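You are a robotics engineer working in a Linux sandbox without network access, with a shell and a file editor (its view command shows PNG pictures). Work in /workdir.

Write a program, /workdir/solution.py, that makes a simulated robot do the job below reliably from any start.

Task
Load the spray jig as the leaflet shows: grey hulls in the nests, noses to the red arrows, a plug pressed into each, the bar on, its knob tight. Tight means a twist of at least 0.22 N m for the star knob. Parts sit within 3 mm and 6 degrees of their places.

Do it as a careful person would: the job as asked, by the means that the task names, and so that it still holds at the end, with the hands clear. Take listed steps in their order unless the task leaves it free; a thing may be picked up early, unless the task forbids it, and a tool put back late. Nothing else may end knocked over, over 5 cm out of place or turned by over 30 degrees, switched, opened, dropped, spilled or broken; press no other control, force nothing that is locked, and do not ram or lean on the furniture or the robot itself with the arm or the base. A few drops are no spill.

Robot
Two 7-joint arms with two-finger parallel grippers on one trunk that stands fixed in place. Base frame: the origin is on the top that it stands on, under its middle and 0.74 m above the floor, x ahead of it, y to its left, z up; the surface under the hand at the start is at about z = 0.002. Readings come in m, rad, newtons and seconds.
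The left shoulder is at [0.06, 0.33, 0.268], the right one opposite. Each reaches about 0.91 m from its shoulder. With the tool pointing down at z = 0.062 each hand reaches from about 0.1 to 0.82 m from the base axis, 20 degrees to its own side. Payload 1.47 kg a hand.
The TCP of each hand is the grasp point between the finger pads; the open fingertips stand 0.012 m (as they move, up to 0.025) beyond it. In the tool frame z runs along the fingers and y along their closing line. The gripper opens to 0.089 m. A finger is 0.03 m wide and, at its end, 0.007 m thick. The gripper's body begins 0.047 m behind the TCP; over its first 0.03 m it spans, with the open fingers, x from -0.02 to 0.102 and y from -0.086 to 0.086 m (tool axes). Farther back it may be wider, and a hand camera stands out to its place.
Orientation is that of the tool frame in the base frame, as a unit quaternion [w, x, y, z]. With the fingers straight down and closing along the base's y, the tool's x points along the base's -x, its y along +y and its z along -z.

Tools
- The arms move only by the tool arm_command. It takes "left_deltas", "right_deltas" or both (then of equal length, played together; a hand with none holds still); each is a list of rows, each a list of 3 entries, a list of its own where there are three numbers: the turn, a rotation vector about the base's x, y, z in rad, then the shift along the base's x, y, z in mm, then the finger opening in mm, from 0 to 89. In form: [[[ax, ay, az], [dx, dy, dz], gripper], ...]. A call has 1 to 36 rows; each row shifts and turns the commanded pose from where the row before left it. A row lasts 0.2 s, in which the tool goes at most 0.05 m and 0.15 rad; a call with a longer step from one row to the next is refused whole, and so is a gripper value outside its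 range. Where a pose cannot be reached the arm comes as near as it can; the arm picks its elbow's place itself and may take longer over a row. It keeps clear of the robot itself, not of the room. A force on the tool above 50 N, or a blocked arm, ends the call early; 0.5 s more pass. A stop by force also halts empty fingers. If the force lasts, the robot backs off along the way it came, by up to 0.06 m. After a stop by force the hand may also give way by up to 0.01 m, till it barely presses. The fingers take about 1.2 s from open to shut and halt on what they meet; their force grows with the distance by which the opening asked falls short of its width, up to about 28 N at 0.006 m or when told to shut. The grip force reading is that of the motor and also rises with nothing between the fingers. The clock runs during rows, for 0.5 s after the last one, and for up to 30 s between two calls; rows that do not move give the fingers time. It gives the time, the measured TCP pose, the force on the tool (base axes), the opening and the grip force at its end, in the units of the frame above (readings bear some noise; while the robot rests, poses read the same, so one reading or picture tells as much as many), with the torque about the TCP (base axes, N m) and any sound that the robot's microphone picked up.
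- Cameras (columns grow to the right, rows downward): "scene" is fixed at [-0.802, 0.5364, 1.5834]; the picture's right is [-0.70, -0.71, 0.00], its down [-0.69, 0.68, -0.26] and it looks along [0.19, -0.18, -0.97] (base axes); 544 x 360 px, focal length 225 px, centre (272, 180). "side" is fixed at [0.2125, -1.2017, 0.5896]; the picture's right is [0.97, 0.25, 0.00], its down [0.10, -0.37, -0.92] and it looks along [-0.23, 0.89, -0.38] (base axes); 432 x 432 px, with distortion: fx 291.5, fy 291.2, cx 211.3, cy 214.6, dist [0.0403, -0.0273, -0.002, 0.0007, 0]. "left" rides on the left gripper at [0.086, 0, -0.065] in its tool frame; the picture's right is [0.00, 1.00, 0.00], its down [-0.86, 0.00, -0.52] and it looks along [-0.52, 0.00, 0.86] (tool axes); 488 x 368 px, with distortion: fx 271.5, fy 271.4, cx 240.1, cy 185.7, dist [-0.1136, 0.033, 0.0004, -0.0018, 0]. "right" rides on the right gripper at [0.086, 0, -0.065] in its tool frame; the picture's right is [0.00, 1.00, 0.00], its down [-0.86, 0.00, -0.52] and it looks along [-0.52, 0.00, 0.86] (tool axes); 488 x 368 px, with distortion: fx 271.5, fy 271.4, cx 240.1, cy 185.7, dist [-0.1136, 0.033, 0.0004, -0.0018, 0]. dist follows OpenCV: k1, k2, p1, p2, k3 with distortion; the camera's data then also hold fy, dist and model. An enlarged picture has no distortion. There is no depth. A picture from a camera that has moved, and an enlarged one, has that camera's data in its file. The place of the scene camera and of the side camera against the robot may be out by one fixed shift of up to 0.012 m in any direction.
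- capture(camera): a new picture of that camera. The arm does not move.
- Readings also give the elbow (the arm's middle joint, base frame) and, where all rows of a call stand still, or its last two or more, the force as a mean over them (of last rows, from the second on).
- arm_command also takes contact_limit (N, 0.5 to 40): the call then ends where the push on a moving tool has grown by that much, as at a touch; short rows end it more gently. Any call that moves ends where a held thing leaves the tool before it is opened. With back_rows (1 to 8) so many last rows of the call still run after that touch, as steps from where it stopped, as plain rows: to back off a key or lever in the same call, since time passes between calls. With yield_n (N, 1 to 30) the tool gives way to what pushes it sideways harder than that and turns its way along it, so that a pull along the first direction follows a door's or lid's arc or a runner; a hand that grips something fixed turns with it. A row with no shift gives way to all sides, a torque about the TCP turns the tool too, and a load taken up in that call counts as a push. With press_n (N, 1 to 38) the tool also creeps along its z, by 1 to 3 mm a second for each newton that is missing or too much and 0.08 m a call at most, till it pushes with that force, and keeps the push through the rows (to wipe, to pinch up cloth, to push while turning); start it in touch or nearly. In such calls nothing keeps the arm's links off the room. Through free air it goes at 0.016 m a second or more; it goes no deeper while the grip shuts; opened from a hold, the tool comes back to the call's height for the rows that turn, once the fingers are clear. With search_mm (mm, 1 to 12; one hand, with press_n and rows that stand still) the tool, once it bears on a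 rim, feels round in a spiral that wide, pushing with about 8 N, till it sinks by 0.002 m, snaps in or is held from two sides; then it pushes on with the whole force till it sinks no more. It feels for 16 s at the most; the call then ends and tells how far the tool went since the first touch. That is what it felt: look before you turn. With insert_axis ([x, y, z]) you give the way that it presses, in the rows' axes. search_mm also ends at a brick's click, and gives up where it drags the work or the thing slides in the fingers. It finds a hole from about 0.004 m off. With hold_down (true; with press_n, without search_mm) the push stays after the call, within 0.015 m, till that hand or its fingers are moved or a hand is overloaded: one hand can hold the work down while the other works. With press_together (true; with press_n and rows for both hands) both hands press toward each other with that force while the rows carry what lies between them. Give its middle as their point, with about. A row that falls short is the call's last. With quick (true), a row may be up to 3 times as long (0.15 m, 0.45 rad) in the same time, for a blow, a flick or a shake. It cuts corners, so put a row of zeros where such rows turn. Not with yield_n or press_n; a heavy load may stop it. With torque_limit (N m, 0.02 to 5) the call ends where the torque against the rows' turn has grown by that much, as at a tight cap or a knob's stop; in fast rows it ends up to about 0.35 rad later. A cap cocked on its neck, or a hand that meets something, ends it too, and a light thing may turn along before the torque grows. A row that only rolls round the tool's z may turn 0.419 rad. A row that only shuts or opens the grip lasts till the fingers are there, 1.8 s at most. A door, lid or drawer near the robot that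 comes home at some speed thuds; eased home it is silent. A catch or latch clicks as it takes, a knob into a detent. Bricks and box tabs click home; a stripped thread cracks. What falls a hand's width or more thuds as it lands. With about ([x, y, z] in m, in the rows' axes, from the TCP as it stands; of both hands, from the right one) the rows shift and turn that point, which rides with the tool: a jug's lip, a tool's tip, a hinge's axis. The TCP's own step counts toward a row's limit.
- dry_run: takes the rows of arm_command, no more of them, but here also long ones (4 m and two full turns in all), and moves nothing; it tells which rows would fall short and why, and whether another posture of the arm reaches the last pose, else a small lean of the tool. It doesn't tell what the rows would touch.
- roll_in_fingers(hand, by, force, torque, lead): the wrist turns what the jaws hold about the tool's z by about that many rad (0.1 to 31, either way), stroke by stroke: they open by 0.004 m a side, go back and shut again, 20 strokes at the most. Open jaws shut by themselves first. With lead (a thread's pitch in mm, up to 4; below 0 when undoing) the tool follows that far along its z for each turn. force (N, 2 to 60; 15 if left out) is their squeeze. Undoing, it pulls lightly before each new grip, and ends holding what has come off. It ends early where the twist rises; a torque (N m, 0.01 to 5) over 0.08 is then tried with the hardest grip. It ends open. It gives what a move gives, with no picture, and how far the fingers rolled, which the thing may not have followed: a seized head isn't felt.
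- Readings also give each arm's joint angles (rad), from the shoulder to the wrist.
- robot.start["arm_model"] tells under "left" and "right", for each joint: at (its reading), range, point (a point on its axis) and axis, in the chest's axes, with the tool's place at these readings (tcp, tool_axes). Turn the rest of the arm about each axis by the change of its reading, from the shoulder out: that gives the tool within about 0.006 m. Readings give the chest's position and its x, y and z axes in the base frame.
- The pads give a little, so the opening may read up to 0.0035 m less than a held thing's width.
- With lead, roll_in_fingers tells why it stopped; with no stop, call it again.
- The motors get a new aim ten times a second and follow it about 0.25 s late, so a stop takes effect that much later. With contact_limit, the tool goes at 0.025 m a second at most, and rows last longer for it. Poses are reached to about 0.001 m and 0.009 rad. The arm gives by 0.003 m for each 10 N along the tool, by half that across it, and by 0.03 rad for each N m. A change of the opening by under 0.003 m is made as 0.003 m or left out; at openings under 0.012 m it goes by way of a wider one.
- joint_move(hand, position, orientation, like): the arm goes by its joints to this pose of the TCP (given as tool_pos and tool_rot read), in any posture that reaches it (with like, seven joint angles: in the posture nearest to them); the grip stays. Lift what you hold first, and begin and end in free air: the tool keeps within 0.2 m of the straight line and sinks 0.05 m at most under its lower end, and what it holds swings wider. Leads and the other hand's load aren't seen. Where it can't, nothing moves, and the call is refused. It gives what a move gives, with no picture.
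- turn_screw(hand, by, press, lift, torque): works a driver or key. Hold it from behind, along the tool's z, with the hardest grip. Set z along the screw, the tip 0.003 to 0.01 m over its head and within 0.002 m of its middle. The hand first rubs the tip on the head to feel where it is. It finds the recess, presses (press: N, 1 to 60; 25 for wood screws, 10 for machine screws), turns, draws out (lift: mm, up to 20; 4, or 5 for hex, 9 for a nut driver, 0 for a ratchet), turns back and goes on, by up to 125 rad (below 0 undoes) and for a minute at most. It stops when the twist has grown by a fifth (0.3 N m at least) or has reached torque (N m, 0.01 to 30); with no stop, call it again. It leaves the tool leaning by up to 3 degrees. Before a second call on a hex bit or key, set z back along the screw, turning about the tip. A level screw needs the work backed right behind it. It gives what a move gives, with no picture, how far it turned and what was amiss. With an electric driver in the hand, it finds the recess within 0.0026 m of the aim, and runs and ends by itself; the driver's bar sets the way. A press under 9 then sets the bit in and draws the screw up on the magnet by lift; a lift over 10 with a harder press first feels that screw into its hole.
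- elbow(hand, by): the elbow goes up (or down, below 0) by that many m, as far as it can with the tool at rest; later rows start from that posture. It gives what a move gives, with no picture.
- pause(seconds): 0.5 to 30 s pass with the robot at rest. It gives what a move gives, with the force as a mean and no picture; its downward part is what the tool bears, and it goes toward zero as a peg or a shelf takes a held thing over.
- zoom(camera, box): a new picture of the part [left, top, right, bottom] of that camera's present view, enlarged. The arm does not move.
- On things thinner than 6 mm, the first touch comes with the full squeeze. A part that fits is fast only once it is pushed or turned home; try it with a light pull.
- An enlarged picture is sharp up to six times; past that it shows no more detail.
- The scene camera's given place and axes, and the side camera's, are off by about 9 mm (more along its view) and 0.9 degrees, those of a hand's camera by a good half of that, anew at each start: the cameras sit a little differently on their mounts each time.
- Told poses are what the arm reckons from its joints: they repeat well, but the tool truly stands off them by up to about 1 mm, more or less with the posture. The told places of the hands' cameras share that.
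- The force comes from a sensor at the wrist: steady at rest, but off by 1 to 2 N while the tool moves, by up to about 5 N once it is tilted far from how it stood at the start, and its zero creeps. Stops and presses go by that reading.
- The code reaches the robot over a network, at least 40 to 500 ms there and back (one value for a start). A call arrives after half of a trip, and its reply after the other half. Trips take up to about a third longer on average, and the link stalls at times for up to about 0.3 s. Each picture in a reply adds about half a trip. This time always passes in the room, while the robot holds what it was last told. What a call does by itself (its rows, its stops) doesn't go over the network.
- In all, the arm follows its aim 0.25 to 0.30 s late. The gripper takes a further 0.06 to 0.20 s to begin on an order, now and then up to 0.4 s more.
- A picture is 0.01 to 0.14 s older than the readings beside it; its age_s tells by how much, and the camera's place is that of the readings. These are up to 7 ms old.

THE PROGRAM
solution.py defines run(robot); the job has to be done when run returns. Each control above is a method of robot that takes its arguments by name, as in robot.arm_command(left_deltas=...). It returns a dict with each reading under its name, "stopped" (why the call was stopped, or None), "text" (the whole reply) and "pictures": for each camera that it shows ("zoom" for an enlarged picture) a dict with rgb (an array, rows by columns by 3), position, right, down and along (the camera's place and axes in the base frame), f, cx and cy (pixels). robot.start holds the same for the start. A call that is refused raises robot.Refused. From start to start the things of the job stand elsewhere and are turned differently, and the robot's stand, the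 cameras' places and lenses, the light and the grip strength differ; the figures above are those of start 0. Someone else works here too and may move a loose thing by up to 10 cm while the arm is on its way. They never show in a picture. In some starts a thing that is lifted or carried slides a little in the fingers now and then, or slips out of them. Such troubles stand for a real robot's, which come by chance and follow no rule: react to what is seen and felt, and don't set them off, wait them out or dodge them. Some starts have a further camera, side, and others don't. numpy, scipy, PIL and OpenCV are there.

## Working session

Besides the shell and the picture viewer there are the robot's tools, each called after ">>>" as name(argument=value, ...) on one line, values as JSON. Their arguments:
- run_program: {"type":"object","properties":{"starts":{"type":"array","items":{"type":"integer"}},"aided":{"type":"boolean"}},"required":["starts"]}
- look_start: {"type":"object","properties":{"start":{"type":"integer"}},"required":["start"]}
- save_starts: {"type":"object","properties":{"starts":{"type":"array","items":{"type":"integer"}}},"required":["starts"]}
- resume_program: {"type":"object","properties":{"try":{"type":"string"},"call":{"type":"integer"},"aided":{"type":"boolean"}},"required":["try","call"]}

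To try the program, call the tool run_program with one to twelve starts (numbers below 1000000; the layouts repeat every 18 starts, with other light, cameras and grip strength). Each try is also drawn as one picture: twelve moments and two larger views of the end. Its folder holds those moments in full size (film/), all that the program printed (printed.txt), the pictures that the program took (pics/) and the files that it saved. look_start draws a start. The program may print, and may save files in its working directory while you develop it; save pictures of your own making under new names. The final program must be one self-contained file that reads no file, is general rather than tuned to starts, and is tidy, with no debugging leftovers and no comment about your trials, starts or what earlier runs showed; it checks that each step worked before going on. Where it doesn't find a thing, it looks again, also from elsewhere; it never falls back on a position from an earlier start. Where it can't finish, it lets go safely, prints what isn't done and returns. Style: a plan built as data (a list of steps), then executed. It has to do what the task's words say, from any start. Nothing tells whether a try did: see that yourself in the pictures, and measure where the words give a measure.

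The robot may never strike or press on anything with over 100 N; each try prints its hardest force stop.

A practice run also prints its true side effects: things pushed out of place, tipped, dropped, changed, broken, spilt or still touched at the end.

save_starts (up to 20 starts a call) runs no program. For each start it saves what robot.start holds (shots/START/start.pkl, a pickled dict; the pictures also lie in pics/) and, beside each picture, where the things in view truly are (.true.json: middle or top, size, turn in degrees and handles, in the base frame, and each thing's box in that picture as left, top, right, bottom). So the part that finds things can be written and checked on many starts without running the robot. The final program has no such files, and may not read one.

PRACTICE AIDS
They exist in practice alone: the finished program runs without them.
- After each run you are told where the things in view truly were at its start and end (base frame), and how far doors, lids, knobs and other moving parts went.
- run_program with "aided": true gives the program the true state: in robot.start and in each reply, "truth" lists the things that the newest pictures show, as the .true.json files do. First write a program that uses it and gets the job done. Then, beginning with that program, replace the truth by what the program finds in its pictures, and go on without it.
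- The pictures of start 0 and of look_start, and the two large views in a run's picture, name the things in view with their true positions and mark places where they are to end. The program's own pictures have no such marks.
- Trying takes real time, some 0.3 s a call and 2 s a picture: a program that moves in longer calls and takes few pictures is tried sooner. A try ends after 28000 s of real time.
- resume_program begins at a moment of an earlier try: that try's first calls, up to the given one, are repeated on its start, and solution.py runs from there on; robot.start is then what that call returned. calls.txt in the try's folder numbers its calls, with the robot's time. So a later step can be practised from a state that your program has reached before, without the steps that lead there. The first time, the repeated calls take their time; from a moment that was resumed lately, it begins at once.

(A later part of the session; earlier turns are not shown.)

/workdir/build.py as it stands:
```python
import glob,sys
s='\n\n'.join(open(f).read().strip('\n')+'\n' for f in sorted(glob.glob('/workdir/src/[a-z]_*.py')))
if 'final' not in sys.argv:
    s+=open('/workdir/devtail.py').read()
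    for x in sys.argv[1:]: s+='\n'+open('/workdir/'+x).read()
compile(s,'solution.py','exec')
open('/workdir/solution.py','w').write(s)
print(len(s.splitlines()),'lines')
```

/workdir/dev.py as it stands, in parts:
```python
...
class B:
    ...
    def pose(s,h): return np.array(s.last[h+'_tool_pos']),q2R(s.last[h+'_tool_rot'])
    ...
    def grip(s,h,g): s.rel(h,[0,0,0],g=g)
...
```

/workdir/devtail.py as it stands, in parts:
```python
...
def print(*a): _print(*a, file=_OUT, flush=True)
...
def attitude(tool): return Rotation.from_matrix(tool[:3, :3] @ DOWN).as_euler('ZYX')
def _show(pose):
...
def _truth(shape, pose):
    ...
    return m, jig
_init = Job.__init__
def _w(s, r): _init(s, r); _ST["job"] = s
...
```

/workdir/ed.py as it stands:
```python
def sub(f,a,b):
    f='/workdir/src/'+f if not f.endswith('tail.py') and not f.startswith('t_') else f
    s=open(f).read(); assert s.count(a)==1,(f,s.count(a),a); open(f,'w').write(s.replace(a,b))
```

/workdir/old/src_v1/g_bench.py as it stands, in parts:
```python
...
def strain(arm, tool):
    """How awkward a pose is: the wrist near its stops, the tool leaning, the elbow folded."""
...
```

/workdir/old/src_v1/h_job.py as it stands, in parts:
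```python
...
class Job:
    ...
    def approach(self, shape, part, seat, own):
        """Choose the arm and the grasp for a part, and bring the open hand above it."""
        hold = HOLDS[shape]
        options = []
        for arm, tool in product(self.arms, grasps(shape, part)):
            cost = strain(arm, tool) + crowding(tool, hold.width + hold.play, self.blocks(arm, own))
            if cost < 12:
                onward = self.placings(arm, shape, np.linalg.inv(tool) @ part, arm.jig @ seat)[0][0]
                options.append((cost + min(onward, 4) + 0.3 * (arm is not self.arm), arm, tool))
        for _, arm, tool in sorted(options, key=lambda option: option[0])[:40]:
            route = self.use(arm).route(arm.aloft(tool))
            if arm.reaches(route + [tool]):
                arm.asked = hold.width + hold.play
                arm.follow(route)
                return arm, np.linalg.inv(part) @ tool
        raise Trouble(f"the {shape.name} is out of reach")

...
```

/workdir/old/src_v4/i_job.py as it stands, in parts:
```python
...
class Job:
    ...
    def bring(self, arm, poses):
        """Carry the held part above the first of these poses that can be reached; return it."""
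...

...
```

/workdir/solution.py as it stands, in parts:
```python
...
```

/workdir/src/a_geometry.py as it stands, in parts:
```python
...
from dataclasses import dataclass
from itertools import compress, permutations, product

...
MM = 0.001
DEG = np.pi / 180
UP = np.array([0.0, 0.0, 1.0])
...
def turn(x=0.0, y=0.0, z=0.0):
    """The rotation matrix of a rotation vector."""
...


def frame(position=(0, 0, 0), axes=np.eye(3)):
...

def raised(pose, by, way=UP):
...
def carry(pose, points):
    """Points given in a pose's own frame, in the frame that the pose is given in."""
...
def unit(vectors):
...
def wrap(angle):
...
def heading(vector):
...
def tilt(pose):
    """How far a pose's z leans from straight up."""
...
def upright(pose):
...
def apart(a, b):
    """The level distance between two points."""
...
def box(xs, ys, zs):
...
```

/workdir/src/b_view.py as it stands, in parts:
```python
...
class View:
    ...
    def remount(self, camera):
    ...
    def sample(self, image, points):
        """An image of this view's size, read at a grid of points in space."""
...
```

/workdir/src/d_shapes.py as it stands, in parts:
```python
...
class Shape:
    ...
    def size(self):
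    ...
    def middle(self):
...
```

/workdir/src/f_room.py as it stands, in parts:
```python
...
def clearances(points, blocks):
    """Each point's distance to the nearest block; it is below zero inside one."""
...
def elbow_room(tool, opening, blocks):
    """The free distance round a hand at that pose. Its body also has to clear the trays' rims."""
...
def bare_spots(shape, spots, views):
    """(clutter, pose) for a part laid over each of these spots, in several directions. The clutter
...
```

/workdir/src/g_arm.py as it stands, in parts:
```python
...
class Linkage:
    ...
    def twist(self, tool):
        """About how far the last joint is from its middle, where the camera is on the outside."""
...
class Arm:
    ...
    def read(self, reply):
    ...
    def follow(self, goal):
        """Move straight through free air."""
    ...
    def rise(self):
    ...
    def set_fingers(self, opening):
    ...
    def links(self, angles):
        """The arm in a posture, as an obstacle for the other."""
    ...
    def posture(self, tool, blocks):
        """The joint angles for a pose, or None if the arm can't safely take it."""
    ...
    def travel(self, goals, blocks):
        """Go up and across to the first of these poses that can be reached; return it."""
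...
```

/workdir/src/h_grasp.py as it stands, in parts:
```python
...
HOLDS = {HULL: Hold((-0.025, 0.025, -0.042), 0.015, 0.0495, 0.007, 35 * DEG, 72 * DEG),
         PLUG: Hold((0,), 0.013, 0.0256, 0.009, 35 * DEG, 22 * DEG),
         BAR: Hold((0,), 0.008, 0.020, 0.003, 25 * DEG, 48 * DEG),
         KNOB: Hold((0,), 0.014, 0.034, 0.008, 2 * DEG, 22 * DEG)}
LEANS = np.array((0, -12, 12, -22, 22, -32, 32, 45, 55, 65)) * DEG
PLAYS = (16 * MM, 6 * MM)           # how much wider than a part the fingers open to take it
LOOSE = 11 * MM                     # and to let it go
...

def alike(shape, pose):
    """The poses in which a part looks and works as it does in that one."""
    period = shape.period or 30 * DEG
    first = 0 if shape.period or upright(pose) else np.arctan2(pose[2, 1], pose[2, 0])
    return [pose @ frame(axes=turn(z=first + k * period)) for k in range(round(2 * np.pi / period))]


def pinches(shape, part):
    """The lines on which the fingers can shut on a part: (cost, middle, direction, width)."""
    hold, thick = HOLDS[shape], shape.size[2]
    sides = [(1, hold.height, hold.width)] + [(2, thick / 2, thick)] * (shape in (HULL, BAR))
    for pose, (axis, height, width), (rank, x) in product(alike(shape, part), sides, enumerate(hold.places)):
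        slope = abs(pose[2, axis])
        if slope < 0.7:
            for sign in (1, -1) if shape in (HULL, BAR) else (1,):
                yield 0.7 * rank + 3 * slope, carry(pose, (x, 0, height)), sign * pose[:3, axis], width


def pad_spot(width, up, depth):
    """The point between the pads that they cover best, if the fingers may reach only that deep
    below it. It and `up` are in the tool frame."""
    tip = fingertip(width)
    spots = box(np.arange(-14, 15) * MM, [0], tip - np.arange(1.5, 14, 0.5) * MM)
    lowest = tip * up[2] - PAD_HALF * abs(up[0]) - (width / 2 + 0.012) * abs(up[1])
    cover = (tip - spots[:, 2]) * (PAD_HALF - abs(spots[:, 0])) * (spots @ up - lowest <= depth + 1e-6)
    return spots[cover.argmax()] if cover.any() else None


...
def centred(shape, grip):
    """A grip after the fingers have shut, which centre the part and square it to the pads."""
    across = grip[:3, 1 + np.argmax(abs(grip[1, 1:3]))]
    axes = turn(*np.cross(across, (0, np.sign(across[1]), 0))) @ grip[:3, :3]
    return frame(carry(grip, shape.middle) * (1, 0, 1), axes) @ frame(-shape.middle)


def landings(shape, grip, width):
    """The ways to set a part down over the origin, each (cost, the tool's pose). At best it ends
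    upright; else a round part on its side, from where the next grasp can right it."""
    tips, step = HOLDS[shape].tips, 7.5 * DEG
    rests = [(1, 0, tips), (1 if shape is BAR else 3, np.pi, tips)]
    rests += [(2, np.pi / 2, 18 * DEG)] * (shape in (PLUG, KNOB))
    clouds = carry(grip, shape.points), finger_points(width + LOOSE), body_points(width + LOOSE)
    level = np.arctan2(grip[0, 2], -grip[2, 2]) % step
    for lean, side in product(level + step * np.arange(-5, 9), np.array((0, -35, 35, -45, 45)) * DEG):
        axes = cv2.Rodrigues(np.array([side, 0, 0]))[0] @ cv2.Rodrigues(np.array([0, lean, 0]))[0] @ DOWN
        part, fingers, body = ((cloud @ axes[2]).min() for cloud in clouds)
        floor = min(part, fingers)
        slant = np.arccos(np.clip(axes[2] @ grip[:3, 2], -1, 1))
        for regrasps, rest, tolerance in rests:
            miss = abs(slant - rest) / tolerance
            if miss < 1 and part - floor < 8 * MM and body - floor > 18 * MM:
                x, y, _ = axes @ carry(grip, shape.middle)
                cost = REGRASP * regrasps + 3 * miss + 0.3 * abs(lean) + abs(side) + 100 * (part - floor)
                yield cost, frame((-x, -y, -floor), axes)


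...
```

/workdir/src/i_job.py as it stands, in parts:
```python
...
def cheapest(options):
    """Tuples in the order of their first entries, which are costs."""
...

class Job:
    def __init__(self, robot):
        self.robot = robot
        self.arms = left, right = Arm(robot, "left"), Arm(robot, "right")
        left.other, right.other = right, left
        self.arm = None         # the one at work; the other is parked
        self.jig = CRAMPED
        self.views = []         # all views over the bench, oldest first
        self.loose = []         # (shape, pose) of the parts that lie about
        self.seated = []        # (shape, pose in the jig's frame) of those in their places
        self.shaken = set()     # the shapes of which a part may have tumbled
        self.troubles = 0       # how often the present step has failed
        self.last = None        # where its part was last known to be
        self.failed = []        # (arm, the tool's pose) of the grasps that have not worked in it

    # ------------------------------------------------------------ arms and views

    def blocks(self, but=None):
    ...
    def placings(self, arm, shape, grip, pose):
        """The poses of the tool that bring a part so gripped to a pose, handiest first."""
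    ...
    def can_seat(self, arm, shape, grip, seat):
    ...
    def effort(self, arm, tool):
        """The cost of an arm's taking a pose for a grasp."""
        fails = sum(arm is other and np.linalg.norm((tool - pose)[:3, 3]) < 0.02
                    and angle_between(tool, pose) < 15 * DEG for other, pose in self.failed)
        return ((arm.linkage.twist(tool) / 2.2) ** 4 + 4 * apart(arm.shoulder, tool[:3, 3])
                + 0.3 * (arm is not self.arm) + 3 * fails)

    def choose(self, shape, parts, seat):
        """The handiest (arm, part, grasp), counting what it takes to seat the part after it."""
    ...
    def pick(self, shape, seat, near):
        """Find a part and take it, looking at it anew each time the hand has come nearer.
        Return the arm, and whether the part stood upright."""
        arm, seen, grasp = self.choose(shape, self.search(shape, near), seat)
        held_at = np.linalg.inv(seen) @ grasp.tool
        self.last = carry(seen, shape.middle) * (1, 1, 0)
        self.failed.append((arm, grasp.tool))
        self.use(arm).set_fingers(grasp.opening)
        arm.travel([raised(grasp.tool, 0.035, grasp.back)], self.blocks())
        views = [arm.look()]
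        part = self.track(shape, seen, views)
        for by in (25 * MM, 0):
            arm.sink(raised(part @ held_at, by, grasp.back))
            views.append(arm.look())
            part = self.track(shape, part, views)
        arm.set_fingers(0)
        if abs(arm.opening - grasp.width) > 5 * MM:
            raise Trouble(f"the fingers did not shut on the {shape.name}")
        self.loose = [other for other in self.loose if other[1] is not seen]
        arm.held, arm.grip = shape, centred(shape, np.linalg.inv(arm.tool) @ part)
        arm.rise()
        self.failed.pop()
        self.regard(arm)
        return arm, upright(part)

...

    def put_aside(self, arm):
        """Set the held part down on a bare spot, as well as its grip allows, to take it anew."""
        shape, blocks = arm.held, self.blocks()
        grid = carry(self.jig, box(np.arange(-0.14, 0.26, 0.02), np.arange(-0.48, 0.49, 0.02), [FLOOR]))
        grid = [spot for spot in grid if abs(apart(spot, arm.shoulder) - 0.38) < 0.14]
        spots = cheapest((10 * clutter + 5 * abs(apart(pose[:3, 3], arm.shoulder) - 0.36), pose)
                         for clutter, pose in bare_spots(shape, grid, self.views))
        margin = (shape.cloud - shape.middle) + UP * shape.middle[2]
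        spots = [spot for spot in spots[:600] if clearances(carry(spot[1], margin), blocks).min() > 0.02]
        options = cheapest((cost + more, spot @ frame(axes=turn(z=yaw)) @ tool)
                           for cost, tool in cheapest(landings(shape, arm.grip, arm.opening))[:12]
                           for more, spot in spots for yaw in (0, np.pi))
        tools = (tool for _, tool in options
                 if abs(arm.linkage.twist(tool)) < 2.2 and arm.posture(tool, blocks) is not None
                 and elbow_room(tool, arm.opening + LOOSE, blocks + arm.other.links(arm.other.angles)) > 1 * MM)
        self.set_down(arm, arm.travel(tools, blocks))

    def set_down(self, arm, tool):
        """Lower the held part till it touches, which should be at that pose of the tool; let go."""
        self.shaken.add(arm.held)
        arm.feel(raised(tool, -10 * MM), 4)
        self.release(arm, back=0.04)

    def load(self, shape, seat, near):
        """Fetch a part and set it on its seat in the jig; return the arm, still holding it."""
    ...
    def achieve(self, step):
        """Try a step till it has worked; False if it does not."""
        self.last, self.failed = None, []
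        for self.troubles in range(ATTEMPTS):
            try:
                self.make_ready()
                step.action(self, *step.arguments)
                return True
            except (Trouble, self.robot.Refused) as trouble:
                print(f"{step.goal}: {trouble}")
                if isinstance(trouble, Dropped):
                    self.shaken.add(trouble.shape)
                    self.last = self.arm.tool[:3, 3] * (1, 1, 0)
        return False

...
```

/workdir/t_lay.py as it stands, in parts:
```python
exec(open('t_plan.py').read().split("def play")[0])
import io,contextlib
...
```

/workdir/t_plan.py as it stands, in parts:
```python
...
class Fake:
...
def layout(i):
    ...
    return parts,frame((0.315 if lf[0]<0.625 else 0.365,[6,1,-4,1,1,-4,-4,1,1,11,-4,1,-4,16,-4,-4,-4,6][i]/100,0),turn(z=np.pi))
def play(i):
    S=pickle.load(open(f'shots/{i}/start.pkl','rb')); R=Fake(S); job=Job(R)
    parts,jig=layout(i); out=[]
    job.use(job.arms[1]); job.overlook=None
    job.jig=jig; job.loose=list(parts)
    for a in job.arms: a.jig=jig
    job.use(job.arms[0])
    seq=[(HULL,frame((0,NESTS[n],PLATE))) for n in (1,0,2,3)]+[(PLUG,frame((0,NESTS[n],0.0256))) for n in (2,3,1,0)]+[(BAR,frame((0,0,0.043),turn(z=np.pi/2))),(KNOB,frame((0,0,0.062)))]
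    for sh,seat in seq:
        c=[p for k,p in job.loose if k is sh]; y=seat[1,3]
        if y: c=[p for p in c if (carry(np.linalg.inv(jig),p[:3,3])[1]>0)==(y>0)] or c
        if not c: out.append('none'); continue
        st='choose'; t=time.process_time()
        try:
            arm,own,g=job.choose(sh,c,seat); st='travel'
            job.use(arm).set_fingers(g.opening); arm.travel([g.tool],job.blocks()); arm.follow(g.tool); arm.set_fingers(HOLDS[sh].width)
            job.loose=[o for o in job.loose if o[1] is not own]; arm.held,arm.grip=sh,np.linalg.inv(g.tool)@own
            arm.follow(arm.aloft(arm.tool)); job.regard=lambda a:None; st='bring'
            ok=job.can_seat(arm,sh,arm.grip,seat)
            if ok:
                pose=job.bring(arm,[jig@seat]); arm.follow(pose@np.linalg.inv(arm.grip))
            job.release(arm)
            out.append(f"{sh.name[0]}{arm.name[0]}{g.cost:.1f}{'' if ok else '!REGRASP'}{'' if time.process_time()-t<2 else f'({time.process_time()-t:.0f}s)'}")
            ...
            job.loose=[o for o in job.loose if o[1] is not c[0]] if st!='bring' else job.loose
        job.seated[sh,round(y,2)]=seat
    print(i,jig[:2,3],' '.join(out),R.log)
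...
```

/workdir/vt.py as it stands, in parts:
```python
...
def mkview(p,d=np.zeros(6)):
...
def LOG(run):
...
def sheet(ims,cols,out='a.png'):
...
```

```bash
cd /workdir && python3 - <<'E'
from ed import sub
sub('i_job.py','''        arm.rise()
        self.failed.pop()
''','''        self.failed.pop()
        arm.rise()
''')
s=open('devtail.py').read()
s=s.replace('''_init = Job.__init__''','''_res = resolve
def resolve(shape, rough, views, images):
    t = _tm.process_time(); p = _res(shape, rough, views, images)
    print(f"      RESOLVE {shape.name} x{len(views)} rough {(carry(rough, shape.middle)*1000).round()} ->", "None" if p is None else f"{_show(p)} tilt {tilt(p)/DEG:.0f}{_truth(shape, p)}", f"cpu {_tm.process_time()-t:.0f}")
    return p
_cho = Job.choose
def _w(s, shape, parts, seat):
    t = _tm.process_time(); arm, part, g = _cho(s, shape, parts, seat)
    print(f"      CHOOSE {arm.name} {_show(part)} cost {g.cost:.1f} att {np.degrees(attitude(g.tool)).round()} w {g.width*1000:.0f}+{(g.opening-g.width)*1000:.0f} cpu {_tm.process_time()-t:.1f}")
    return arm, part, g
Job.choose = _w
_reg = Job.regard
def _w(s, arm):
    g = arm.grip; _reg(s, arm)
    if arm.grip is not g: print("      SLID", _show(arm.tool @ g), _show(arm.tool @ arm.grip))
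Job.regard = _w
_prod = Job.prod
def _w(s, *a):
    r = _prod(s, *a); print(f"      PROD {r[0]*1000:.1f} {r[1]}"); return r
Job.prod = _w
_sd = Job.set_down
def _w(s, arm, tool):
    print(f"      SETDOWN {_show(tool @ arm.grip)} tilt {tilt(tool @ arm.grip)/DEG:.0f} att {np.degrees(attitude(tool)).round()}"); _sd(s, arm, tool)
Job.set_down = _w
_init = Job.__init__''')
open('devtail.py','w').write(s)
s=open('t_plan.py').read()
s=s.replace('''                pose=job.bring(arm,[jig@seat]); arm.follow(pose@np.linalg.inv(arm.grip))''','''                arm.follow(arm.travel(job.placings(arm,sh,arm.grip,jig@seat),job.blocks()))''')
s=s.replace("job.seated[sh,round(y,2)]=seat","job.seated.append((sh,seat))")
open('t_plan.py','w').write(s)
E
sed -i 's/grep -v "^done"/grep -v "^[dD]one"/' S; time python3 t_plan.py | grep -v added
```

```text
0 [0.315 0.06 ] hl0.0 hl0.0 hr0.0 hr0.4 pr0.0 pr0.0 pl0.8 pl0.8 bl0.0 kl0.0 []
1 [0.315 0.01 ] hl0.0 hl0.0 hr0.0 hr0.0 pr0.4 pr0.4 pl0.4 pl0.8 bl1.0 kr0.8!REGRASP []
2 [ 0.365 -0.04 ] hl0.0 hl0.0 hr0.0 hr0.0 pr0.4 pr0.8 pl0.0 pl0.4 br0.0 kr0.0 []
3 [0.365 0.01 ] hl0.0 hl0.0 hr0.0 hr0.0 pr0.4 pr0.8 pl0.8 pl0.8 bl1.4 kl0.0 []
4 [0.315 0.01 ] hl0.0 hl0.0 hr0.0 hr0.0 pr0.8 pr0.8 pl0.8 pl0.8 bl0.4 kl0.0 []
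5 [ 0.365 -0.04 ] hl0.0 hl0.0 hr0.0 hr0.0 pr0.4 pr0.4 pl0.8 pl0.8 br0.4 kr0.0 []
6 [ 0.365 -0.04 ] hl0.0 hl0.0 hr0.0 hr0.4 pr0.8 pr1.1 pl0.0 pl0.4 bl1.4 kl0.0 []
7 [0.365 0.01 ] hl0.0 hl0.0 hr0.0 hr0.0 pr0.8 pr0.8 pl0.4 pl0.8 bl0.4 kr0.0 []
8 [0.365 0.01 ] hl0.0 hl0.0 hr0.0 hr0.0 pr0.0 pr0.4 pl0.0 pl0.0 bl0.0 kl0.0 []
9 [0.365 0.11 ] hl0.0 hl0.0 hr0.0 hr0.0 pr0.0 pr0.0 pl0.8 pl0.8 bl0.0 kl0.0 []
10 [ 0.365 -0.04 ] hl0.0 hl0.0 hr0.0 hr0.0 pr0.4 pr0.8 pl0.4 pl0.4 bl0.0 kl0.0 []
11 [0.365 0.01 ] hl0.0 hl0.0 hr0.0 hr0.0 pr0.0 pr0.4 pl0.8 pl1.1 bl0.0 kl0.0 []
12 [ 0.365 -0.04 ] hl0.0 hl0.0 hr0.0 hr0.0 pr0.8 pr0.8 pl0.4 pl0.8 bl0.0 kr0.0 []
13 [0.365 0.16 ] hl0.0 hl0.0 hr0.0 hr0.0 pr0.0 pr0.4 pl0.4 pl0.8 bl0.0 kl0.0 []
14 [ 0.365 -0.04 ] hl0.0 hl0.7 hr0.0 hr0.0 pr0.4 pr0.8 pl0.0 pl0.0 bl1.0 kl0.0 []
15 [ 0.365 -0.04 ] hl0.0 hl0.0 hr0.0 hr0.4 pr0.8 pr1.1 pl0.4 pl0.8 bl0.0 kl0.0 []
16 [ 0.365 -0.04 ] hl0.0 hl0.0 hr0.0 hr0.0 pr0.0 pr0.0 pl0.4 pl0.8 bl0.0 kl0.0 []
17 [0.365 0.06 ] hl0.0 hl0.0 hr0.0 hr0.0 pr0.4 pr0.4 pl0.8 pl0.8 bl0.0 kr0.0 []
real	0m32.537s
user	0m32.519s
sys	0m0.108s
```

```bash
cd /workdir && cat > t_rec.py <<'E'
exec(open('t_plan.py').read().split("def play")[0])
import io,contextlib
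which=sys.argv[1]; N=int(sys.argv[2]); sh={s.name:s for s in SPOTTERS}[which]
L=LOG('027'); views=[mkview(p) for p in L if 'look_at' in p['tag']]
views=views[:{'hull':9,'plug':14,'bar':99,'knob':99}[which]]
for v,p in zip(views,[p for p in L if 'look_at' in p['tag']]):
    v.remount([q for q in L if q['cam']==p['cam']][-1]['camera'])
S=pickle.load(open('shots/1/start.pkl','rb')); rng=np.random.default_rng(1)
with contextlib.redirect_stdout(io.StringIO()): parts,jig=layout(1)
order=[HULL,PLUG,BAR,KNOB]; seats={HULL:[frame((0,y,PLATE)) for y in NESTS],PLUG:[frame((0,y,0.0256)) for y in NESTS],BAR:[frame((0,0,0.043),turn(z=np.pi/2))],KNOB:[frame((0,0,0.062))]}
def rest(axes,xy,z=0.003):
    p=frame((0,0,0),axes)@frame(-sh.middle); return frame((*xy,z-carry(p,sh.points)[:,2].min()))@p
def settle(p):
    t=tilt(p); m=carry(p,sh.middle); tips=HOLDS[sh].tips
    if t<=tips or (sh is BAR and t>np.pi-tips): return rest(turn(z=heading(p[:3,0]) if abs(p[2,0])<0.95 else heading(p[:3,1])-np.pi/2),m[:2])
    if t>np.pi-tips: return rest(turn(z=heading(p[:3,0]))@turn(x=np.pi),m[:2])
    return rest(turn(z=heading(p[:3,2]))@turn(y=np.pi/2)@turn(z=rng.uniform(0,6) if sh is PLUG else 0),m[:2])
for n in range(N):
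    R=Fake(S); job=Job(R); job.use(job.arms[1]); job.jig=jig; job.views=views
    for a in job.arms: a.jig=jig
    job.use(job.arms[0])
    k=order.index(sh); job.seated=[(s,q) for s in order[:k] for q in seats[s]]
    job.loose=[p for p in parts if order.index(p[0])>k or (p[0] is sh and k<2 and rng.random()<0.6)]
    while True:
        kind=rng.choice({'hull':['inv','side','roll','pitch'],'plug':['inv','lie','lie','tilt'],'knob':['inv','lie','tilt'],'bar':['side','roll']}[which])
        ax={'inv':turn(x=np.pi),'side':turn(x=np.pi/2),'roll':turn(x=rng.uniform(0.1,0.6)),'pitch':turn(y=rng.uniform(-0.5,0.5)),'lie':turn(y=np.pi/2)@turn(z=rng.uniform(0,6)*(sh is PLUG)),'tilt':turn(y=rng.uniform(0.2,1.0))@turn(z=rng.uniform(0,6))}[kind]
        part=rest(turn(z=rng.uniform(0,6.28))@ax,(rng.uniform(0.14,0.5),rng.uniform(-0.45,0.45)))
        if clearances(carry(part,sh.cloud),job.blocks()).min()>0.002: break
    out=[f"{kind} {(carry(part,sh.middle)[:2]*1000).round()}"]; seat=seats[sh][n%len(seats[sh])]
    for step in range(6):
        t=time.process_time(); st='choose'
        try:
            job.loose.append((sh,part))
            arm,own,g=job.choose(sh,[part],seat); st='travel'; t1=time.process_time()-t
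            job.use(arm).set_fingers(g.opening); arm.travel([raised(g.tool,0.035,g.back)],job.blocks()); arm.follow(g.tool); arm.set_fingers(g.width)
            job.loose=[o for o in job.loose if o[1] is not own]; arm.held,arm.grip=sh,centred(sh,np.linalg.inv(g.tool)@own); arm.rise()
            lean=np.degrees(np.arctan2(g.tool[2,0],-g.tool[2,2]))
            if upright(part) and job.can_seat(arm,sh,arm.grip,seat): out.append(f'SEAT {arm.name[0]}'); break
            st='aside'; t=time.process_time()
            def sd(arm,tool):
                global landed,ltool; landed=tool@arm.grip; ltool=tool; arm.follow(tool); arm.held=None; arm.rise()
            job.set_down=sd; job.put_aside(arm); part=settle(landed)
            out.append(f"{arm.name[0]} c{g.cost:.1f} lean{lean:.0f}>{np.degrees(np.arctan2(ltool[2,0],-ltool[2,2])):.0f}/{np.degrees(np.arcsin(ltool[2,1])):.0f} tilt{tilt(landed)/DEG:.0f} at{(part[:2,3]*100).round()} ({t1:.0f}+{time.process_time()-t:.0f}s)")
        except Trouble as e: out.append(f'FAIL {st} {e}'); break
    print(' | '.join(out),R.log or '')
E
(python3 t_rec.py hull 14 > o1.txt 2>&1; python3 t_rec.py bar 5 >> o1.txt 2>&1) & (python3 t_rec.py plug 14 > o2.txt 2>&1;  python3 t_rec.py knob 9 >> o2.txt 2>&1); wait; cat o1.txt o2.txt
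```

```text
side [234. 225.] | r c6.7 lean0>-7/45 tilt45 at[ 8. 11.] (0+1s) | SEAT r 
side [217. 125.] | l c6.7 lean0>-15/-45 tilt45 at[  9. -11.] (0+1s) | SEAT r 
side [438. 347.] | l c6.7 lean0>-7/45 tilt45 at[ 9. -9.] (0+1s) | SEAT l 
pitch [204. -93.] | r c4.2 lean0>-19/0 tilt0 at[ 7. 13.] (0+1s) | SEAT r 
side [233. 237.] | l c7.4 lean-22>-2/45 tilt45 at[ 9. -9.] (0+1s) | SEAT l 
inv [ 146. -177.] | l c12.0 lean0>0/0 tilt180 at[ 11. -12.] (0+1s) | l c12.0 lean0>0/0 tilt180 at[ 11. -12.] (0+1s) | l c12.0 lean0>0/0 tilt180 at[ 11. -12.] (0+1s) | l c12.0 lean0>0/0 tilt180 at[ 11. -12.] (0+1s) | l c12.0 lean0>0/0 tilt180 at[ 11. -12.] (0+1s) | l c12.0 lean0>0/0 tilt180 at[ 11. -12.] (0+1s) 
pitch [196.   9.] | l c4.2 lean0>-18/0 tilt0 at[ 9. -9.] (0+1s) | SEAT l 
side [ 356. -216.] | r c6.7 lean0>-7/45 tilt45 at[ 8. 11.] (0+1s) | SEAT r 
side [ 437. -394.] | r c6.7 lean0>-7/45 tilt45 at[ 8. 11.] (0+1s) | SEAT r 
roll [ 159. -260.] | r c6.3 lean-22>-22/0 tilt0 at[ 8. 13.] (0+1s) | SEAT r 
roll [347. 275.] | l c4.4 lean0>0/0 tilt0 at[10. -9.] (0+1s) | SEAT l 
roll [ 361. -415.] | r c4.8 lean0>0/0 tilt0 at[ 8. 11.] (0+1s) | SEAT r 
pitch [ 171. -117.] | l c4.3 lean0>24/0 tilt0 at[11. -9.] (0+1s) | SEAT l 
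side [190. -68.] | l c6.7 lean0>-7/45 tilt45 at[ 9. -9.] (0+1s) | SEAT l 
roll [216. 298.] | FAIL choose the bar is out of reach 
roll [ 228. -219.] | FAIL choose the bar is out of reach 
roll [ 180. -267.] | FAIL choose the bar is out of reach 
side [425. 233.] | l c7.6 lean0>-7/45 tilt45 at[13. -1.] (0+3s) | SEAT l 
roll [188.   5.] | FAIL choose the bar is out of reach 
lie [234. 225.] | l c7.7 lean55>-27/0 tilt8 at[13. -3.] (0+0s) | SEAT l 
inv [364. 249.] | l c10.6 lean65>-25/0 tilt90 at[13. -4.] (0+1s) | l c10.5 lean-32>-25/0 tilt97 at[13. -6.] (0+0s) | l c8.5 lean-12>-12/0 tilt90 at[13. -6.] (0+0s) | l c8.5 lean-12>-12/0 tilt90 at[13. -6.] (0+0s) | l c8.5 lean-12>-12/0 tilt90 at[13. -6.] (0+0s) | l c8.5 lean-12>-12/0 tilt90 at[13. -6.] (0+0s) 
lie [386. 258.] | l c6.4 lean-22>60/0 tilt7 at[11. -3.] (0+1s) | SEAT l 
inv [399. 302.] | l c10.6 lean65>-25/0 tilt90 at[13. -4.] (0+1s) | l c10.5 lean-32>-25/0 tilt97 at[13. -6.] (0+0s) | l c8.5 lean-12>-12/0 tilt90 at[13. -6.] (0+0s) | l c8.5 lean-12>-12/0 tilt90 at[13. -6.] (0+0s) | l c8.5 lean-12>-12/0 tilt90 at[13. -6.] (0+0s) | l c8.5 lean-12>-12/0 tilt90 at[13. -6.] (0+0s) 
tilt [228. 242.] | l c5.6 lean45>-4/0 tilt0 at[13. -5.] (0+0s) | SEAT r 
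lie [234. -71.] | r c8.9 lean22>22/0 tilt90 at[ 42. -28.] (0+0s) | r c6.4 lean-22>60/0 tilt8 at[ 42. -29.] (0+1s) | SEAT r 
inv [211. 447.] | l c11.5 lean55>-28/0 tilt97 at[13. -4.] (0+0s) | l c10.5 lean-32>-25/0 tilt97 at[13. -6.] (0+0s) | l c8.5 lean-12>-12/0 tilt90 at[13. -6.] (0+0s) | l c8.5 lean-12>-12/0 tilt90 at[13. -6.] (0+0s) | l c8.5 lean-12>-12/0 tilt90 at[13. -6.] (0+0s) | l c8.5 lean-12>-12/0 tilt90 at[13. -6.] (0+0s) 
lie [ 180. -267.] | r c9.8 lean45>45/0 tilt90 at[ 42. -28.] (3+0s) | r c6.4 lean-22>60/0 tilt8 at[ 42. -29.] (0+1s) | SEAT r 
lie [ 320. -381.] | r c10.0 lean45>-30/0 tilt15 at[ 42. -29.] (0+0s) | SEAT r 
lie [246. 312.] | r c9.5 lean12>12/0 tilt90 at[ 42. -30.] (1+0s) | r c6.4 lean-22>60/0 tilt8 at[ 42. -29.] (0+0s) | SEAT r 
inv [220.  56.] | l c11.5 lean55>-28/0 tilt97 at[13. -4.] (0+0s) | l c10.5 lean-32>-25/0 tilt97 at[13. -6.] (0+0s) | l c8.5 lean-12>-12/0 tilt90 at[13. -6.] (0+0s) | l c8.5 lean-12>-12/0 tilt90 at[13. -6.] (0+0s) | l c8.5 lean-12>-12/0 tilt90 at[13. -6.] (0+0s) | l c8.5 lean-12>-12/0 tilt90 at[13. -6.] (0+0s) 
inv [ 356. -216.] | r c10.6 lean65>-25/0 tilt90 at[ 42. -30.] (0+1s) | r c6.4 lean-22>60/0 tilt8 at[ 42. -29.] (0+0s) | SEAT r 
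inv [ 169. -255.] | l c10.6 lean65>-25/0 tilt90 at[13. -4.] (1+0s) | l c10.5 lean-32>-25/0 tilt97 at[13. -6.] (0+0s) | l c8.5 lean-12>-12/0 tilt90 at[13. -6.] (0+0s) | l c8.5 lean-12>-12/0 tilt90 at[13. -6.] (0+0s) | l c8.5 lean-12>-12/0 tilt90 at[13. -6.] (0+0s) | l c8.5 lean-12>-12/0 tilt90 at[13. -6.] (0+0s) 
lie [170. 384.] | l c9.8 lean45>45/0 tilt90 at[12. -3.] (0+1s) | l c8.0 lean-0>0/0 tilt90 at[12. -5.] (0+0s) | l c8.0 lean0>0/0 tilt90 at[12. -5.] (0+0s) | l c8.0 lean0>0/0 tilt90 at[12. -5.] (0+0s) | l c8.0 lean0>0/0 tilt90 at[12. -5.] (0+0s) | l c8.0 lean0>0/0 tilt90 at[12. -5.] (0+0s) 
lie [ 303. -329.] | r c6.1 lean-32>58/0 tilt0 at[ 44. -17.] (0+0s) | SEAT r 
lie [364. 249.] | l c6.1 lean-32>58/0 tilt0 at[11. -3.] (0+0s) | SEAT l 
lie [447.  84.] | l c6.4 lean-22>60/0 tilt8 at[11. -3.] (0+1s) | SEAT l 
lie [435. 165.] | l c8.0 lean0>0/0 tilt90 at[40. 34.] (0+0s) | l c6.1 lean-32>58/0 tilt0 at[11. -3.] (0+1s) | SEAT l 
tilt [456. -25.] | l c5.6 lean22>31/0 tilt0 at[40. 35.] (0+0s) | SEAT l 
tilt [217. 125.] | r c5.0 lean0>44/0 tilt0 at[ 44. -17.] (0+0s) | SEAT r 
tilt [149. 156.] | l c5.6 lean0>47/0 tilt0 at[11. -3.] (0+1s) | SEAT l 
tilt [216. 298.] | l c5.4 lean-0>36/0 tilt0 at[40. 35.] (0+0s) | SEAT l 
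inv [ 283. -445.] | r c10.1 lean-32>58/0 tilt90 at[ 44. -16.] (0+0s) | r c6.1 lean-32>58/0 tilt0 at[ 44. -17.] (0+0s) | SEAT r 
```

```bash
cd /workdir && python3 - <<'E'
from ed import sub
s=open('src/h_grasp.py').read()
a=s.index('def alike('); b=s.index('def pad_spot(')
s=s[:a]+'''def alike(shape, pose):
    """The poses in which a part looks and works as it does in that one."""
    period = shape.period or 30 * DEG
    return [pose @ frame(axes=turn(z=k * period)) for k in range(round(2 * np.pi / period))]


def pinches(shape, part):
    """The lines on which the fingers can shut on a part: (cost, middle, direction, width)."""
    hold, thick = HOLDS[shape], shape.size[2]
    lines = [(0, hold.height, pose[:3, 1], hold.width) for pose in alike(shape, part)]
    level = np.cross(UP, part[:3, 2 if shape in ROUND else 0])
    if not upright(part) and np.linalg.norm(level) > 0.3:
        width = np.ptp(carry(part, shape.points) @ unit(level))
        lines += [(0, hold.height, unit(level), hold.width) if shape in ROUND
                  else (1.5, thick / 2, unit(level), width)]
    if shape not in ROUND:
        lines += [(0, thick / 2, part[:3, 2], thick)]
    for (cost, height, across, width), (rank, x) in product(lines, enumerate(hold.places)):
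        for sign in (1, -1) * bool(abs(across[2]) < 0.7):
            yield cost + 0.7 * rank + 3 * abs(across[2]), carry(part, (x, 0, height)), sign * across, width


'''+s[b:]
s=s.replace('''    lines = [(0, hold.height, pose[:3, 1], hold.width) for pose in alike(shape, part)]
''','''    poses = alike(shape, part)
    lines = [(0, hold.height, pose[:3, 1], hold.width) for pose in poses[:(len(poses) + 1) // 2]]
''')
s=s.replace('''    across = grip[:3, 1 + np.argmax(abs(grip[1, 1:3]))]
    axes = turn(*np.cross(across, (0, np.sign(across[1]), 0))) @ grip[:3, :3]
''','''    across = grip[1, :3] * ((1, 1, 0) if shape in ROUND else np.eye(3)[1 + np.argmax(abs(grip[1, 1:3]))])
    axes = turn(*np.cross(grip[:3, :3] @ unit(across), (0, 1, 0))) @ grip[:3, :3]
''')
s=s.replace("(shape in (PLUG, KNOB))","(shape in ROUND)").replace("np.arange(-5, 9)","np.arange(-7, 12)")
s=s.replace("LEANS = np","ROUND = PLUG, KNOB\nLEANS = np")
open('src/h_grasp.py','w').write(s)
sub('i_job.py','''        grid = carry(self.jig, box(np.arange(-0.14, 0.26, 0.02), np.arange(-0.48, 0.49, 0.02), [FLOOR]))
        grid = [spot for spot in grid if abs(apart(spot, arm.shoulder) - 0.38) < 0.14]
        spots = cheapest((10 * clutter + 5 * abs(apart(pose[:3, 3], arm.shoulder) - 0.36), pose)
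                         for clutter, pose in bare_spots(shape, grid, self.views))
        margin = (shape.cloud - shape.middle) + UP * shape.middle[2]
        spots = [spot for spot in spots[:600] if clearances(carry(spot[1], margin), blocks).min() > 0.02]
        options = cheapest((cost + more, spot @ frame(axes=turn(z=yaw)) @ tool)
                           for cost, tool in cheapest(landings(shape, arm.grip, arm.opening))[:12]
                           for more, spot in spots for yaw in (0, np.pi))
        tools = (tool for _, tool in options
                 if abs(arm.linkage.twist(tool)) < 2.2 and arm.posture(tool, blocks) is not None
                 and elbow_room(tool, arm.opening + LOOSE, blocks + arm.other.links(arm.other.angles)) > 1 * MM)
        self.set_down(arm, arm.travel(tools, blocks))
''','''        options = cheapest((cost + more, spot @ frame(axes=turn(z=yaw)) @ tool)
                           for more, spot in self.spare_spots(arm, shape)
                           for cost, tool in ways for yaw in (0, np.pi))
        tools = (tool for _, tool in options
                 if abs(arm.linkage.twist(tool)) < 2.2 and elbow_room(tool, arm.opening + LOOSE, blocks) > 5 * MM
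                 and arm.posture(tool, blocks) is not None)
        self.set_down(arm, arm.travel(tools, blocks))
''')
sub('i_job.py','''        shape, blocks = arm.held, self.blocks()
''','''        shape, blocks = arm.held, self.blocks() + arm.other.links(arm.other.angles)
        ways = cheapest(landings(shape, arm.grip, arm.opening))[:10]
''')
sub('i_job.py','''    def put_aside(self, arm):''','''    def spare_spots(self, arm, shape):
        """(cost, pose) of places for a part that are bare, open all round, handy and not used yet."""
        blocks, footprint = self.blocks(), (shape.cloud - shape.middle) * (1, 1, 0) + UP * 0.01
        grid = carry(self.jig, box(np.arange(-0.14, 0.26, 0.02), np.arange(-0.48, 0.49, 0.02), [FLOOR]))
        spots = []
        for clutter, pose in bare_spots(shape, grid[apart(grid.T, arm.shoulder) < 0.52], self.views):
            spots.append((10 * clutter + 5 * abs(apart(pose[:3, 3], arm.shoulder) - 0.36)
                          + sum(apart(pose[:3, 3], used) < 0.03 for used in self.used), pose))
        room = clearances(np.array([pose[:3, 3] + UP * 0.12 for _, pose in spots]), blocks)
        spots = cheapest((cost + 25 * max(0, 0.18 - free), pose) for (cost, pose), free in zip(spots, room))
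        return islice((spot for spot in spots if clearances(carry(spot[1], footprint), blocks).min() > 0.02), 400)

    def put_aside(self, arm):''')
sub('i_job.py','''        self.shaken.add(arm.held)
''','''        self.shaken.add(arm.held)
        self.used.append(carry(tool @ arm.grip, arm.held.middle))
''')
sub('i_job.py','''that have not worked in it
''','''that have not worked in it
        self.used = []          # the spots on which its part has been set aside
''')
sub('i_job.py','self.last, self.failed = None, []','self.last, self.failed, self.used = None, [], []')
sub('a_geometry.py','compress, perm','compress, islice, perm')
s=open('t_rec.py').read()
s=s.replace("ltool=tool;","ltool=tool; job.used.append(carry(landed,sh.middle));")
open('t_rec.py','w').write(s)
E
(python3 t_rec.py hull 14 > o1.txt 2>&1; python3 t_rec.py bar 5 >> o1.txt 2>&1) & (python3 t_rec.py plug 14 > o2.txt 2>&1;  python3 t_rec.py knob 9 >> o2.txt 2>&1); wait; cat o1.txt o2.txt | cut -c1-250
```

```text
side [234. 225.] | r c6.7 lean0>-15/45 tilt45 at[ 8. 15.] (1+2s) | SEAT r 
side [217. 125.] | l c6.7 lean0>8/-45 tilt45 at[13. 49.] (1+2s) | FAIL choose the hull is out of reach 
side [438. 347.] | l c6.7 lean0>-7/45 tilt45 at[ 11. -15.] (1+1s) | SEAT l 
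pitch [204. -93.] | r c4.2 lean0>-19/0 tilt0 at[ 7. 15.] (1+2s) | SEAT l 
side [233. 237.] | l c7.4 lean-22>-2/45 tilt45 at[ 12. -15.] (1+2s) | SEAT l 
inv [ 146. -177.] | r c8.4 lean-32>80/0 tilt68 at[ 7. 15.] (1+2s) | SEAT l 
pitch [196.   9.] | l c4.2 lean0>-18/0 tilt0 at[ 11. -16.] (1+1s) | SEAT l 
side [ 356. -216.] | r c6.7 lean0>-15/45 tilt45 at[ 8. 15.] (1+2s) | SEAT r 
side [ 437. -394.] | r c6.7 lean0>-15/45 tilt45 at[ 8. 15.] (1+2s) | SEAT r 
roll [ 159. -260.] | r c6.3 lean-22>-22/0 tilt0 at[ 8. 15.] (1+2s) | SEAT r 
roll [347. 275.] | l c4.4 lean0>0/0 tilt0 at[  9. -15.] (1+2s) | SEAT l 
roll [ 361. -415.] | r c4.8 lean0>0/0 tilt0 at[ 8. 15.] (1+2s) | SEAT r 
pitch [ 171. -117.] | l c4.3 lean0>16/0 tilt8 at[ 11. -15.] (1+2s) | SEAT r 
side [190. -68.] | l c6.7 lean0>-7/45 tilt45 at[ 11. -15.] (1+2s) | SEAT l 
roll [216. 298.] | r c6.6 lean0>-7/0 tilt8 at[21. -1.] (0+7s) | SEAT r 
roll [ 228. -219.] | r c7.8 lean-22>-22/0 tilt1 at[21. -1.] (0+7s) | SEAT r 
roll [ 180. -267.] | r c8.7 lean45>45/0 tilt1 at[21. -1.] (1+7s) | SEAT r 
side [425. 233.] | l c7.6 lean0>-7/45 tilt45 at[21.  1.] (0+7s) | SEAT l 
roll [188.   5.] | l c6.6 lean0>-7/0 tilt8 at[21.  1.] (0+7s) | SEAT l 
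lie [234. 225.] | l c7.7 lean55>-27/0 tilt8 at[32. 31.] (0+1s) | SEAT l 
inv [364. 249.] | l c10.6 lean65>-25/0 tilt90 at[30. 32.] (1+1s) | l c7.7 lean55>-27/0 tilt7 at[36. 29.] (0+1s) | SEAT l 
tilt [ 209. -377.] | r c5.2 lean-32>16/0 tilt0 at[ 37. -29.] (0+1s) | SEAT r 
tilt [217. 125.] | r c4.9 lean-12>32/0 tilt0 at[ 37. -37.] (0+0s) | SEAT r 
tilt [ 199. -112.] | r c5.2 lean22>-27/0 tilt0 at[ 37. -37.] (0+1s) | SEAT r 
lie [ 272. -351.] | r c9.9 lean-32>-32/0 tilt90 at[ 40. -37.] (1+1s) | r c7.7 lean55>-27/0 tilt8 at[ 39. -33.] (0+1s) | SEAT r 
inv [ 320. -381.] | r c10.6 lean65>-25/0 tilt90 at[ 42. -37.] (1+1s) | r c8.0 lean0>0/0 tilt90 at[ 39. -34.] (0+1s) | r c6.4 lean-22>60/0 tilt8 at[ 37. -29.] (0+1s) | SEAT r 
tilt [ 445. -338.] | r c5.3 lean32>-24/0 tilt0 at[ 42. -37.] (0+1s) | SEAT r 
inv [ 466. -435.] | r c10.6 lean65>-25/0 tilt90 at[ 37. -30.] (1+1s) | r c6.4 lean-22>60/0 tilt8 at[ 39. -35.] (0+1s) | SEAT r 
tilt [404.  92.] | l c5.6 lean-12>36/0 tilt0 at[30. 33.] (1+1s) | SEAT l 
inv [207. 157.] | l c11.5 lean55>-28/0 tilt97 at[36. 29.] (1+1s) | l c8.0 lean0>0/0 tilt90 at[36. 49.] (0+1s) | l c8.0 lean0>0/0 tilt90 at[32. 31.] (0+1s) | l c8.0 lean0>0/0 tilt90 at[ 13. -16.] (0+1s) | r c6.4 lean-22>60/0 tilt8 at[ 39. -37.] (0+1s)
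inv [174.  90.] | r c10.6 lean65>-25/0 tilt90 at[ 42. -37.] (1+1s) | r c8.0 lean0>0/0 tilt90 at[ 39. -34.] (0+1s) | r c6.4 lean-22>60/0 tilt8 at[ 37. -29.] (0+1s) | SEAT r 
inv [ 169. -255.] | l c10.6 lean65>-25/0 tilt90 at[30. 32.] (1+1s) | l c7.7 lean55>-27/0 tilt8 at[36. 29.] (0+1s) | SEAT l 
lie [ 188. -102.] | r c6.6 lean-22>60/0 tilt8 at[ 40. -37.] (0+1s) | SEAT r 
lie [ 303. -329.] | r c6.1 lean-32>58/0 tilt0 at[ 37. -37.] (0+1s) | SEAT r 
lie [364. 249.] | l c6.1 lean-32>58/0 tilt0 at[36. 37.] (0+1s) | SEAT l 
lie [447.  84.] | l c6.4 lean-22>60/0 tilt7 at[36. 37.] (0+1s) | SEAT l 
lie [435. 165.] | l c8.0 lean0>0/0 tilt90 at[36. 36.] (0+1s) | l c8.0 lean0>0/0 tilt90 at[32. 36.] (0+1s) | l c6.1 lean-32>58/0 tilt0 at[36. 33.] (0+1s) | SEAT l 
tilt [456. -25.] | l c5.6 lean22>31/0 tilt0 at[36. 37.] (1+1s) | SEAT l 
tilt [217. 125.] | r c5.0 lean0>44/0 tilt0 at[ 37. -37.] (0+1s) | SEAT r 
tilt [149. 156.] | l c5.2 lean-32>20/0 tilt0 at[36. 37.] (0+1s) | SEAT l 
tilt [216. 298.] | l c5.2 lean-32>10/0 tilt0 at[36. 37.] (0+1s) | SEAT l 
inv [ 283. -445.] | r c10.1 lean-32>58/0 tilt90 at[ 37. -36.] (0+1s) | r c6.1 lean-32>58/0 tilt0 at[ 34. -35.] (0+1s) | SEAT r 
```

```bash
cd /workdir && cat > t_clut.py <<'E'
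from vt import *
L=LOG('027'); ps=[p for p in L if 'look_at' in p['tag']][:9]; views=[mkview(p) for p in ps]
for v,p in zip(views,ps): v.remount([q for q in L if q['cam']==p['cam']][-1]['camera'])
xs=np.arange(0.6,-0.1,-0.002); ys=np.arange(0.62,-0.6,-0.002)
pts=np.stack(np.meshgrid(ys,xs,[0.003]),-1)[:,:,0][...,[1,0,2]]
im=np.zeros((*pts.shape[:2],3),np.float32)
for v in views:
    k=v.sample(v.free,pts)>0.99; im[k]=v.sample(v.rgb,pts)[k]
im=cv2.resize(im.clip(0,255).astype(np.uint8),None,fx=2,fy=2)
grid=box(np.arange(0.06,0.5,0.04),np.arange(-0.48,0.5,0.04),[FLOOR]); best={}
for c,p in bare_spots(HULL,grid,views): k=tuple(p[:2,3]); best[k]=min(best.get(k,9),c)
for (x,y),c in best.items(): cv2.putText(im,f"{c*100:.0f}",(int((0.62-y)*1000)-8,int((0.6-x)*1000)+4),0,0.4,(255,0,255),1)
sheet([im],1)
E
python3 t_clut.py
```

```text
(no output)
```

View /workdir/a.png

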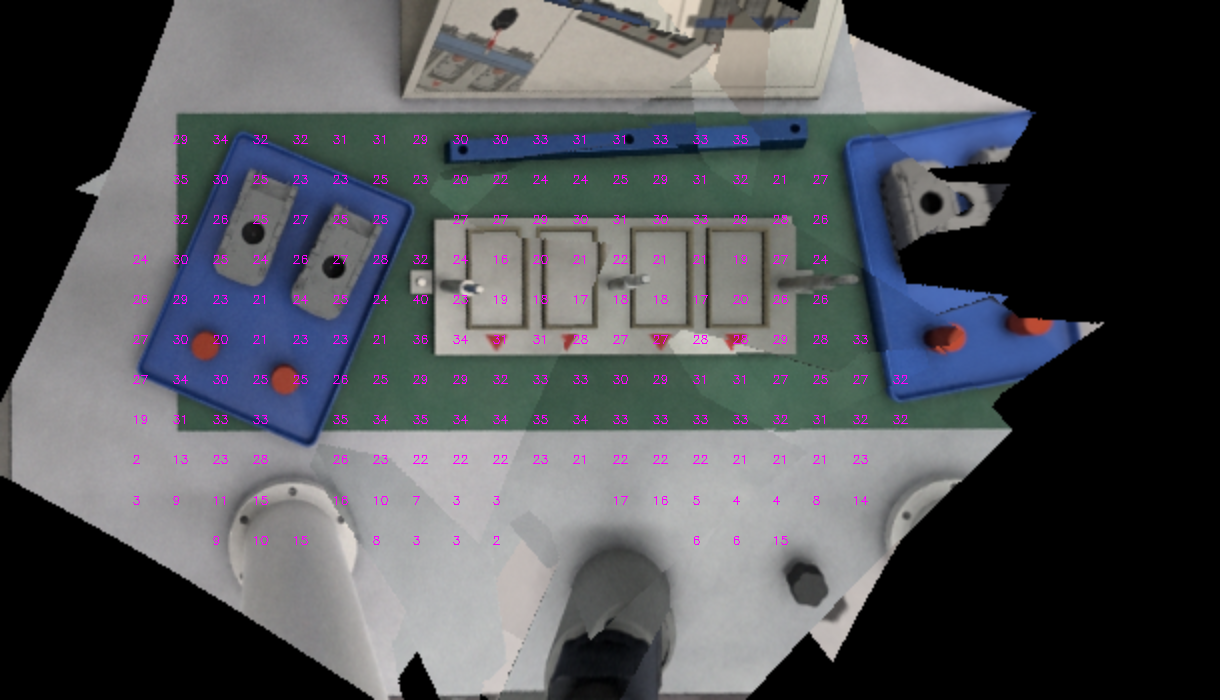

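```bash
cd /workdir && python3 - <<'E'
from ed import sub
sub('i_job.py','np.arange(-0.48, 0.49, 0.02), [FLOOR]))','np.arange(-0.42, 0.43, 0.02), [FLOOR]))')
sub('i_job.py','grid[apart(grid.T, arm.shoulder) < 0.52]','grid[abs(apart(grid.T, arm.shoulder) - 0.39) < 0.14]')
sub('i_job.py','''        options = cheapest((cost + more, spot @ frame(axes=turn(z=yaw)) @ tool)
                           for more, spot in self.spare_spots(arm, shape)
                           for cost, tool in ways for yaw in (0, np.pi))
        tools = (tool for _, tool in options
                 if abs(arm.linkage.twist(tool)) < 2.2 and elbow_room(tool, arm.opening + LOOSE, blocks) > 5 * MM
                 and arm.posture(tool, blocks) is not None)
''','''        options = []
        for (more, spot), (cost, way), flip in product(self.spare_spots(arm, shape), ways, (1, -1)):
            tool = spot @ np.diag([flip, flip, 1, 1]) @ way
            # A round part on its side is best taken with the camera toward its top.
            top = (tool @ arm.grip)[:3, 2] * (1, 1, 0) * (shape in ROUND)
            later = np.linalg.norm(top) * strain(heading(top) - heading(tool[:3, 3] - arm.shoulder))
            options.append((cost + more + strain(arm.linkage.twist(tool)) + later, tool))
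        tools = (tool for _, tool in cheapest(options)
                 if elbow_room(tool, arm.opening + LOOSE, blocks) > 5 * MM and arm.posture(tool, blocks) is not None)
''')
sub('i_job.py','''        return ((arm.linkage.twist(tool) / 2.2) ** 4 + 4''','''        return (strain(arm.linkage.twist(tool)) + 4''')
sub('i_job.py','''class Job:''','''def strain(twist):
    """The cost of having the wrist turned that far from its middle."""
    return (wrap(twist) / 2.2) ** 4


class Job:''')
E
(python3 t_rec.py hull 20 > o1.txt 2>&1) & (python3 t_rec.py plug 24 > o2.txt 2>&1;  python3 t_rec.py knob 9 >> o2.txt 2>&1); wait; cat o1.txt o2.txt | awk -F'|' '{print NF-2, ($0 ~ /SEAT/) ? "" : $0}' | tr '\n' ' '; echo; cat o1.txt o2.txt | awk -F'|' 'NF>4' | cut -c1-260
```

```text
1  1  1  1  1  1  1  1  1  1  1  1  1  1  1  1  1  1  1  1  1  2  1  1  1  2  2  1  1  2  1  1  2  1  2  1  1  1  2  1  1  1  1  1  1  1  1  2  1  1  1  1  2  
```

```bash
cd /workdir && python3 build.py
```

```text
1724 lines
```

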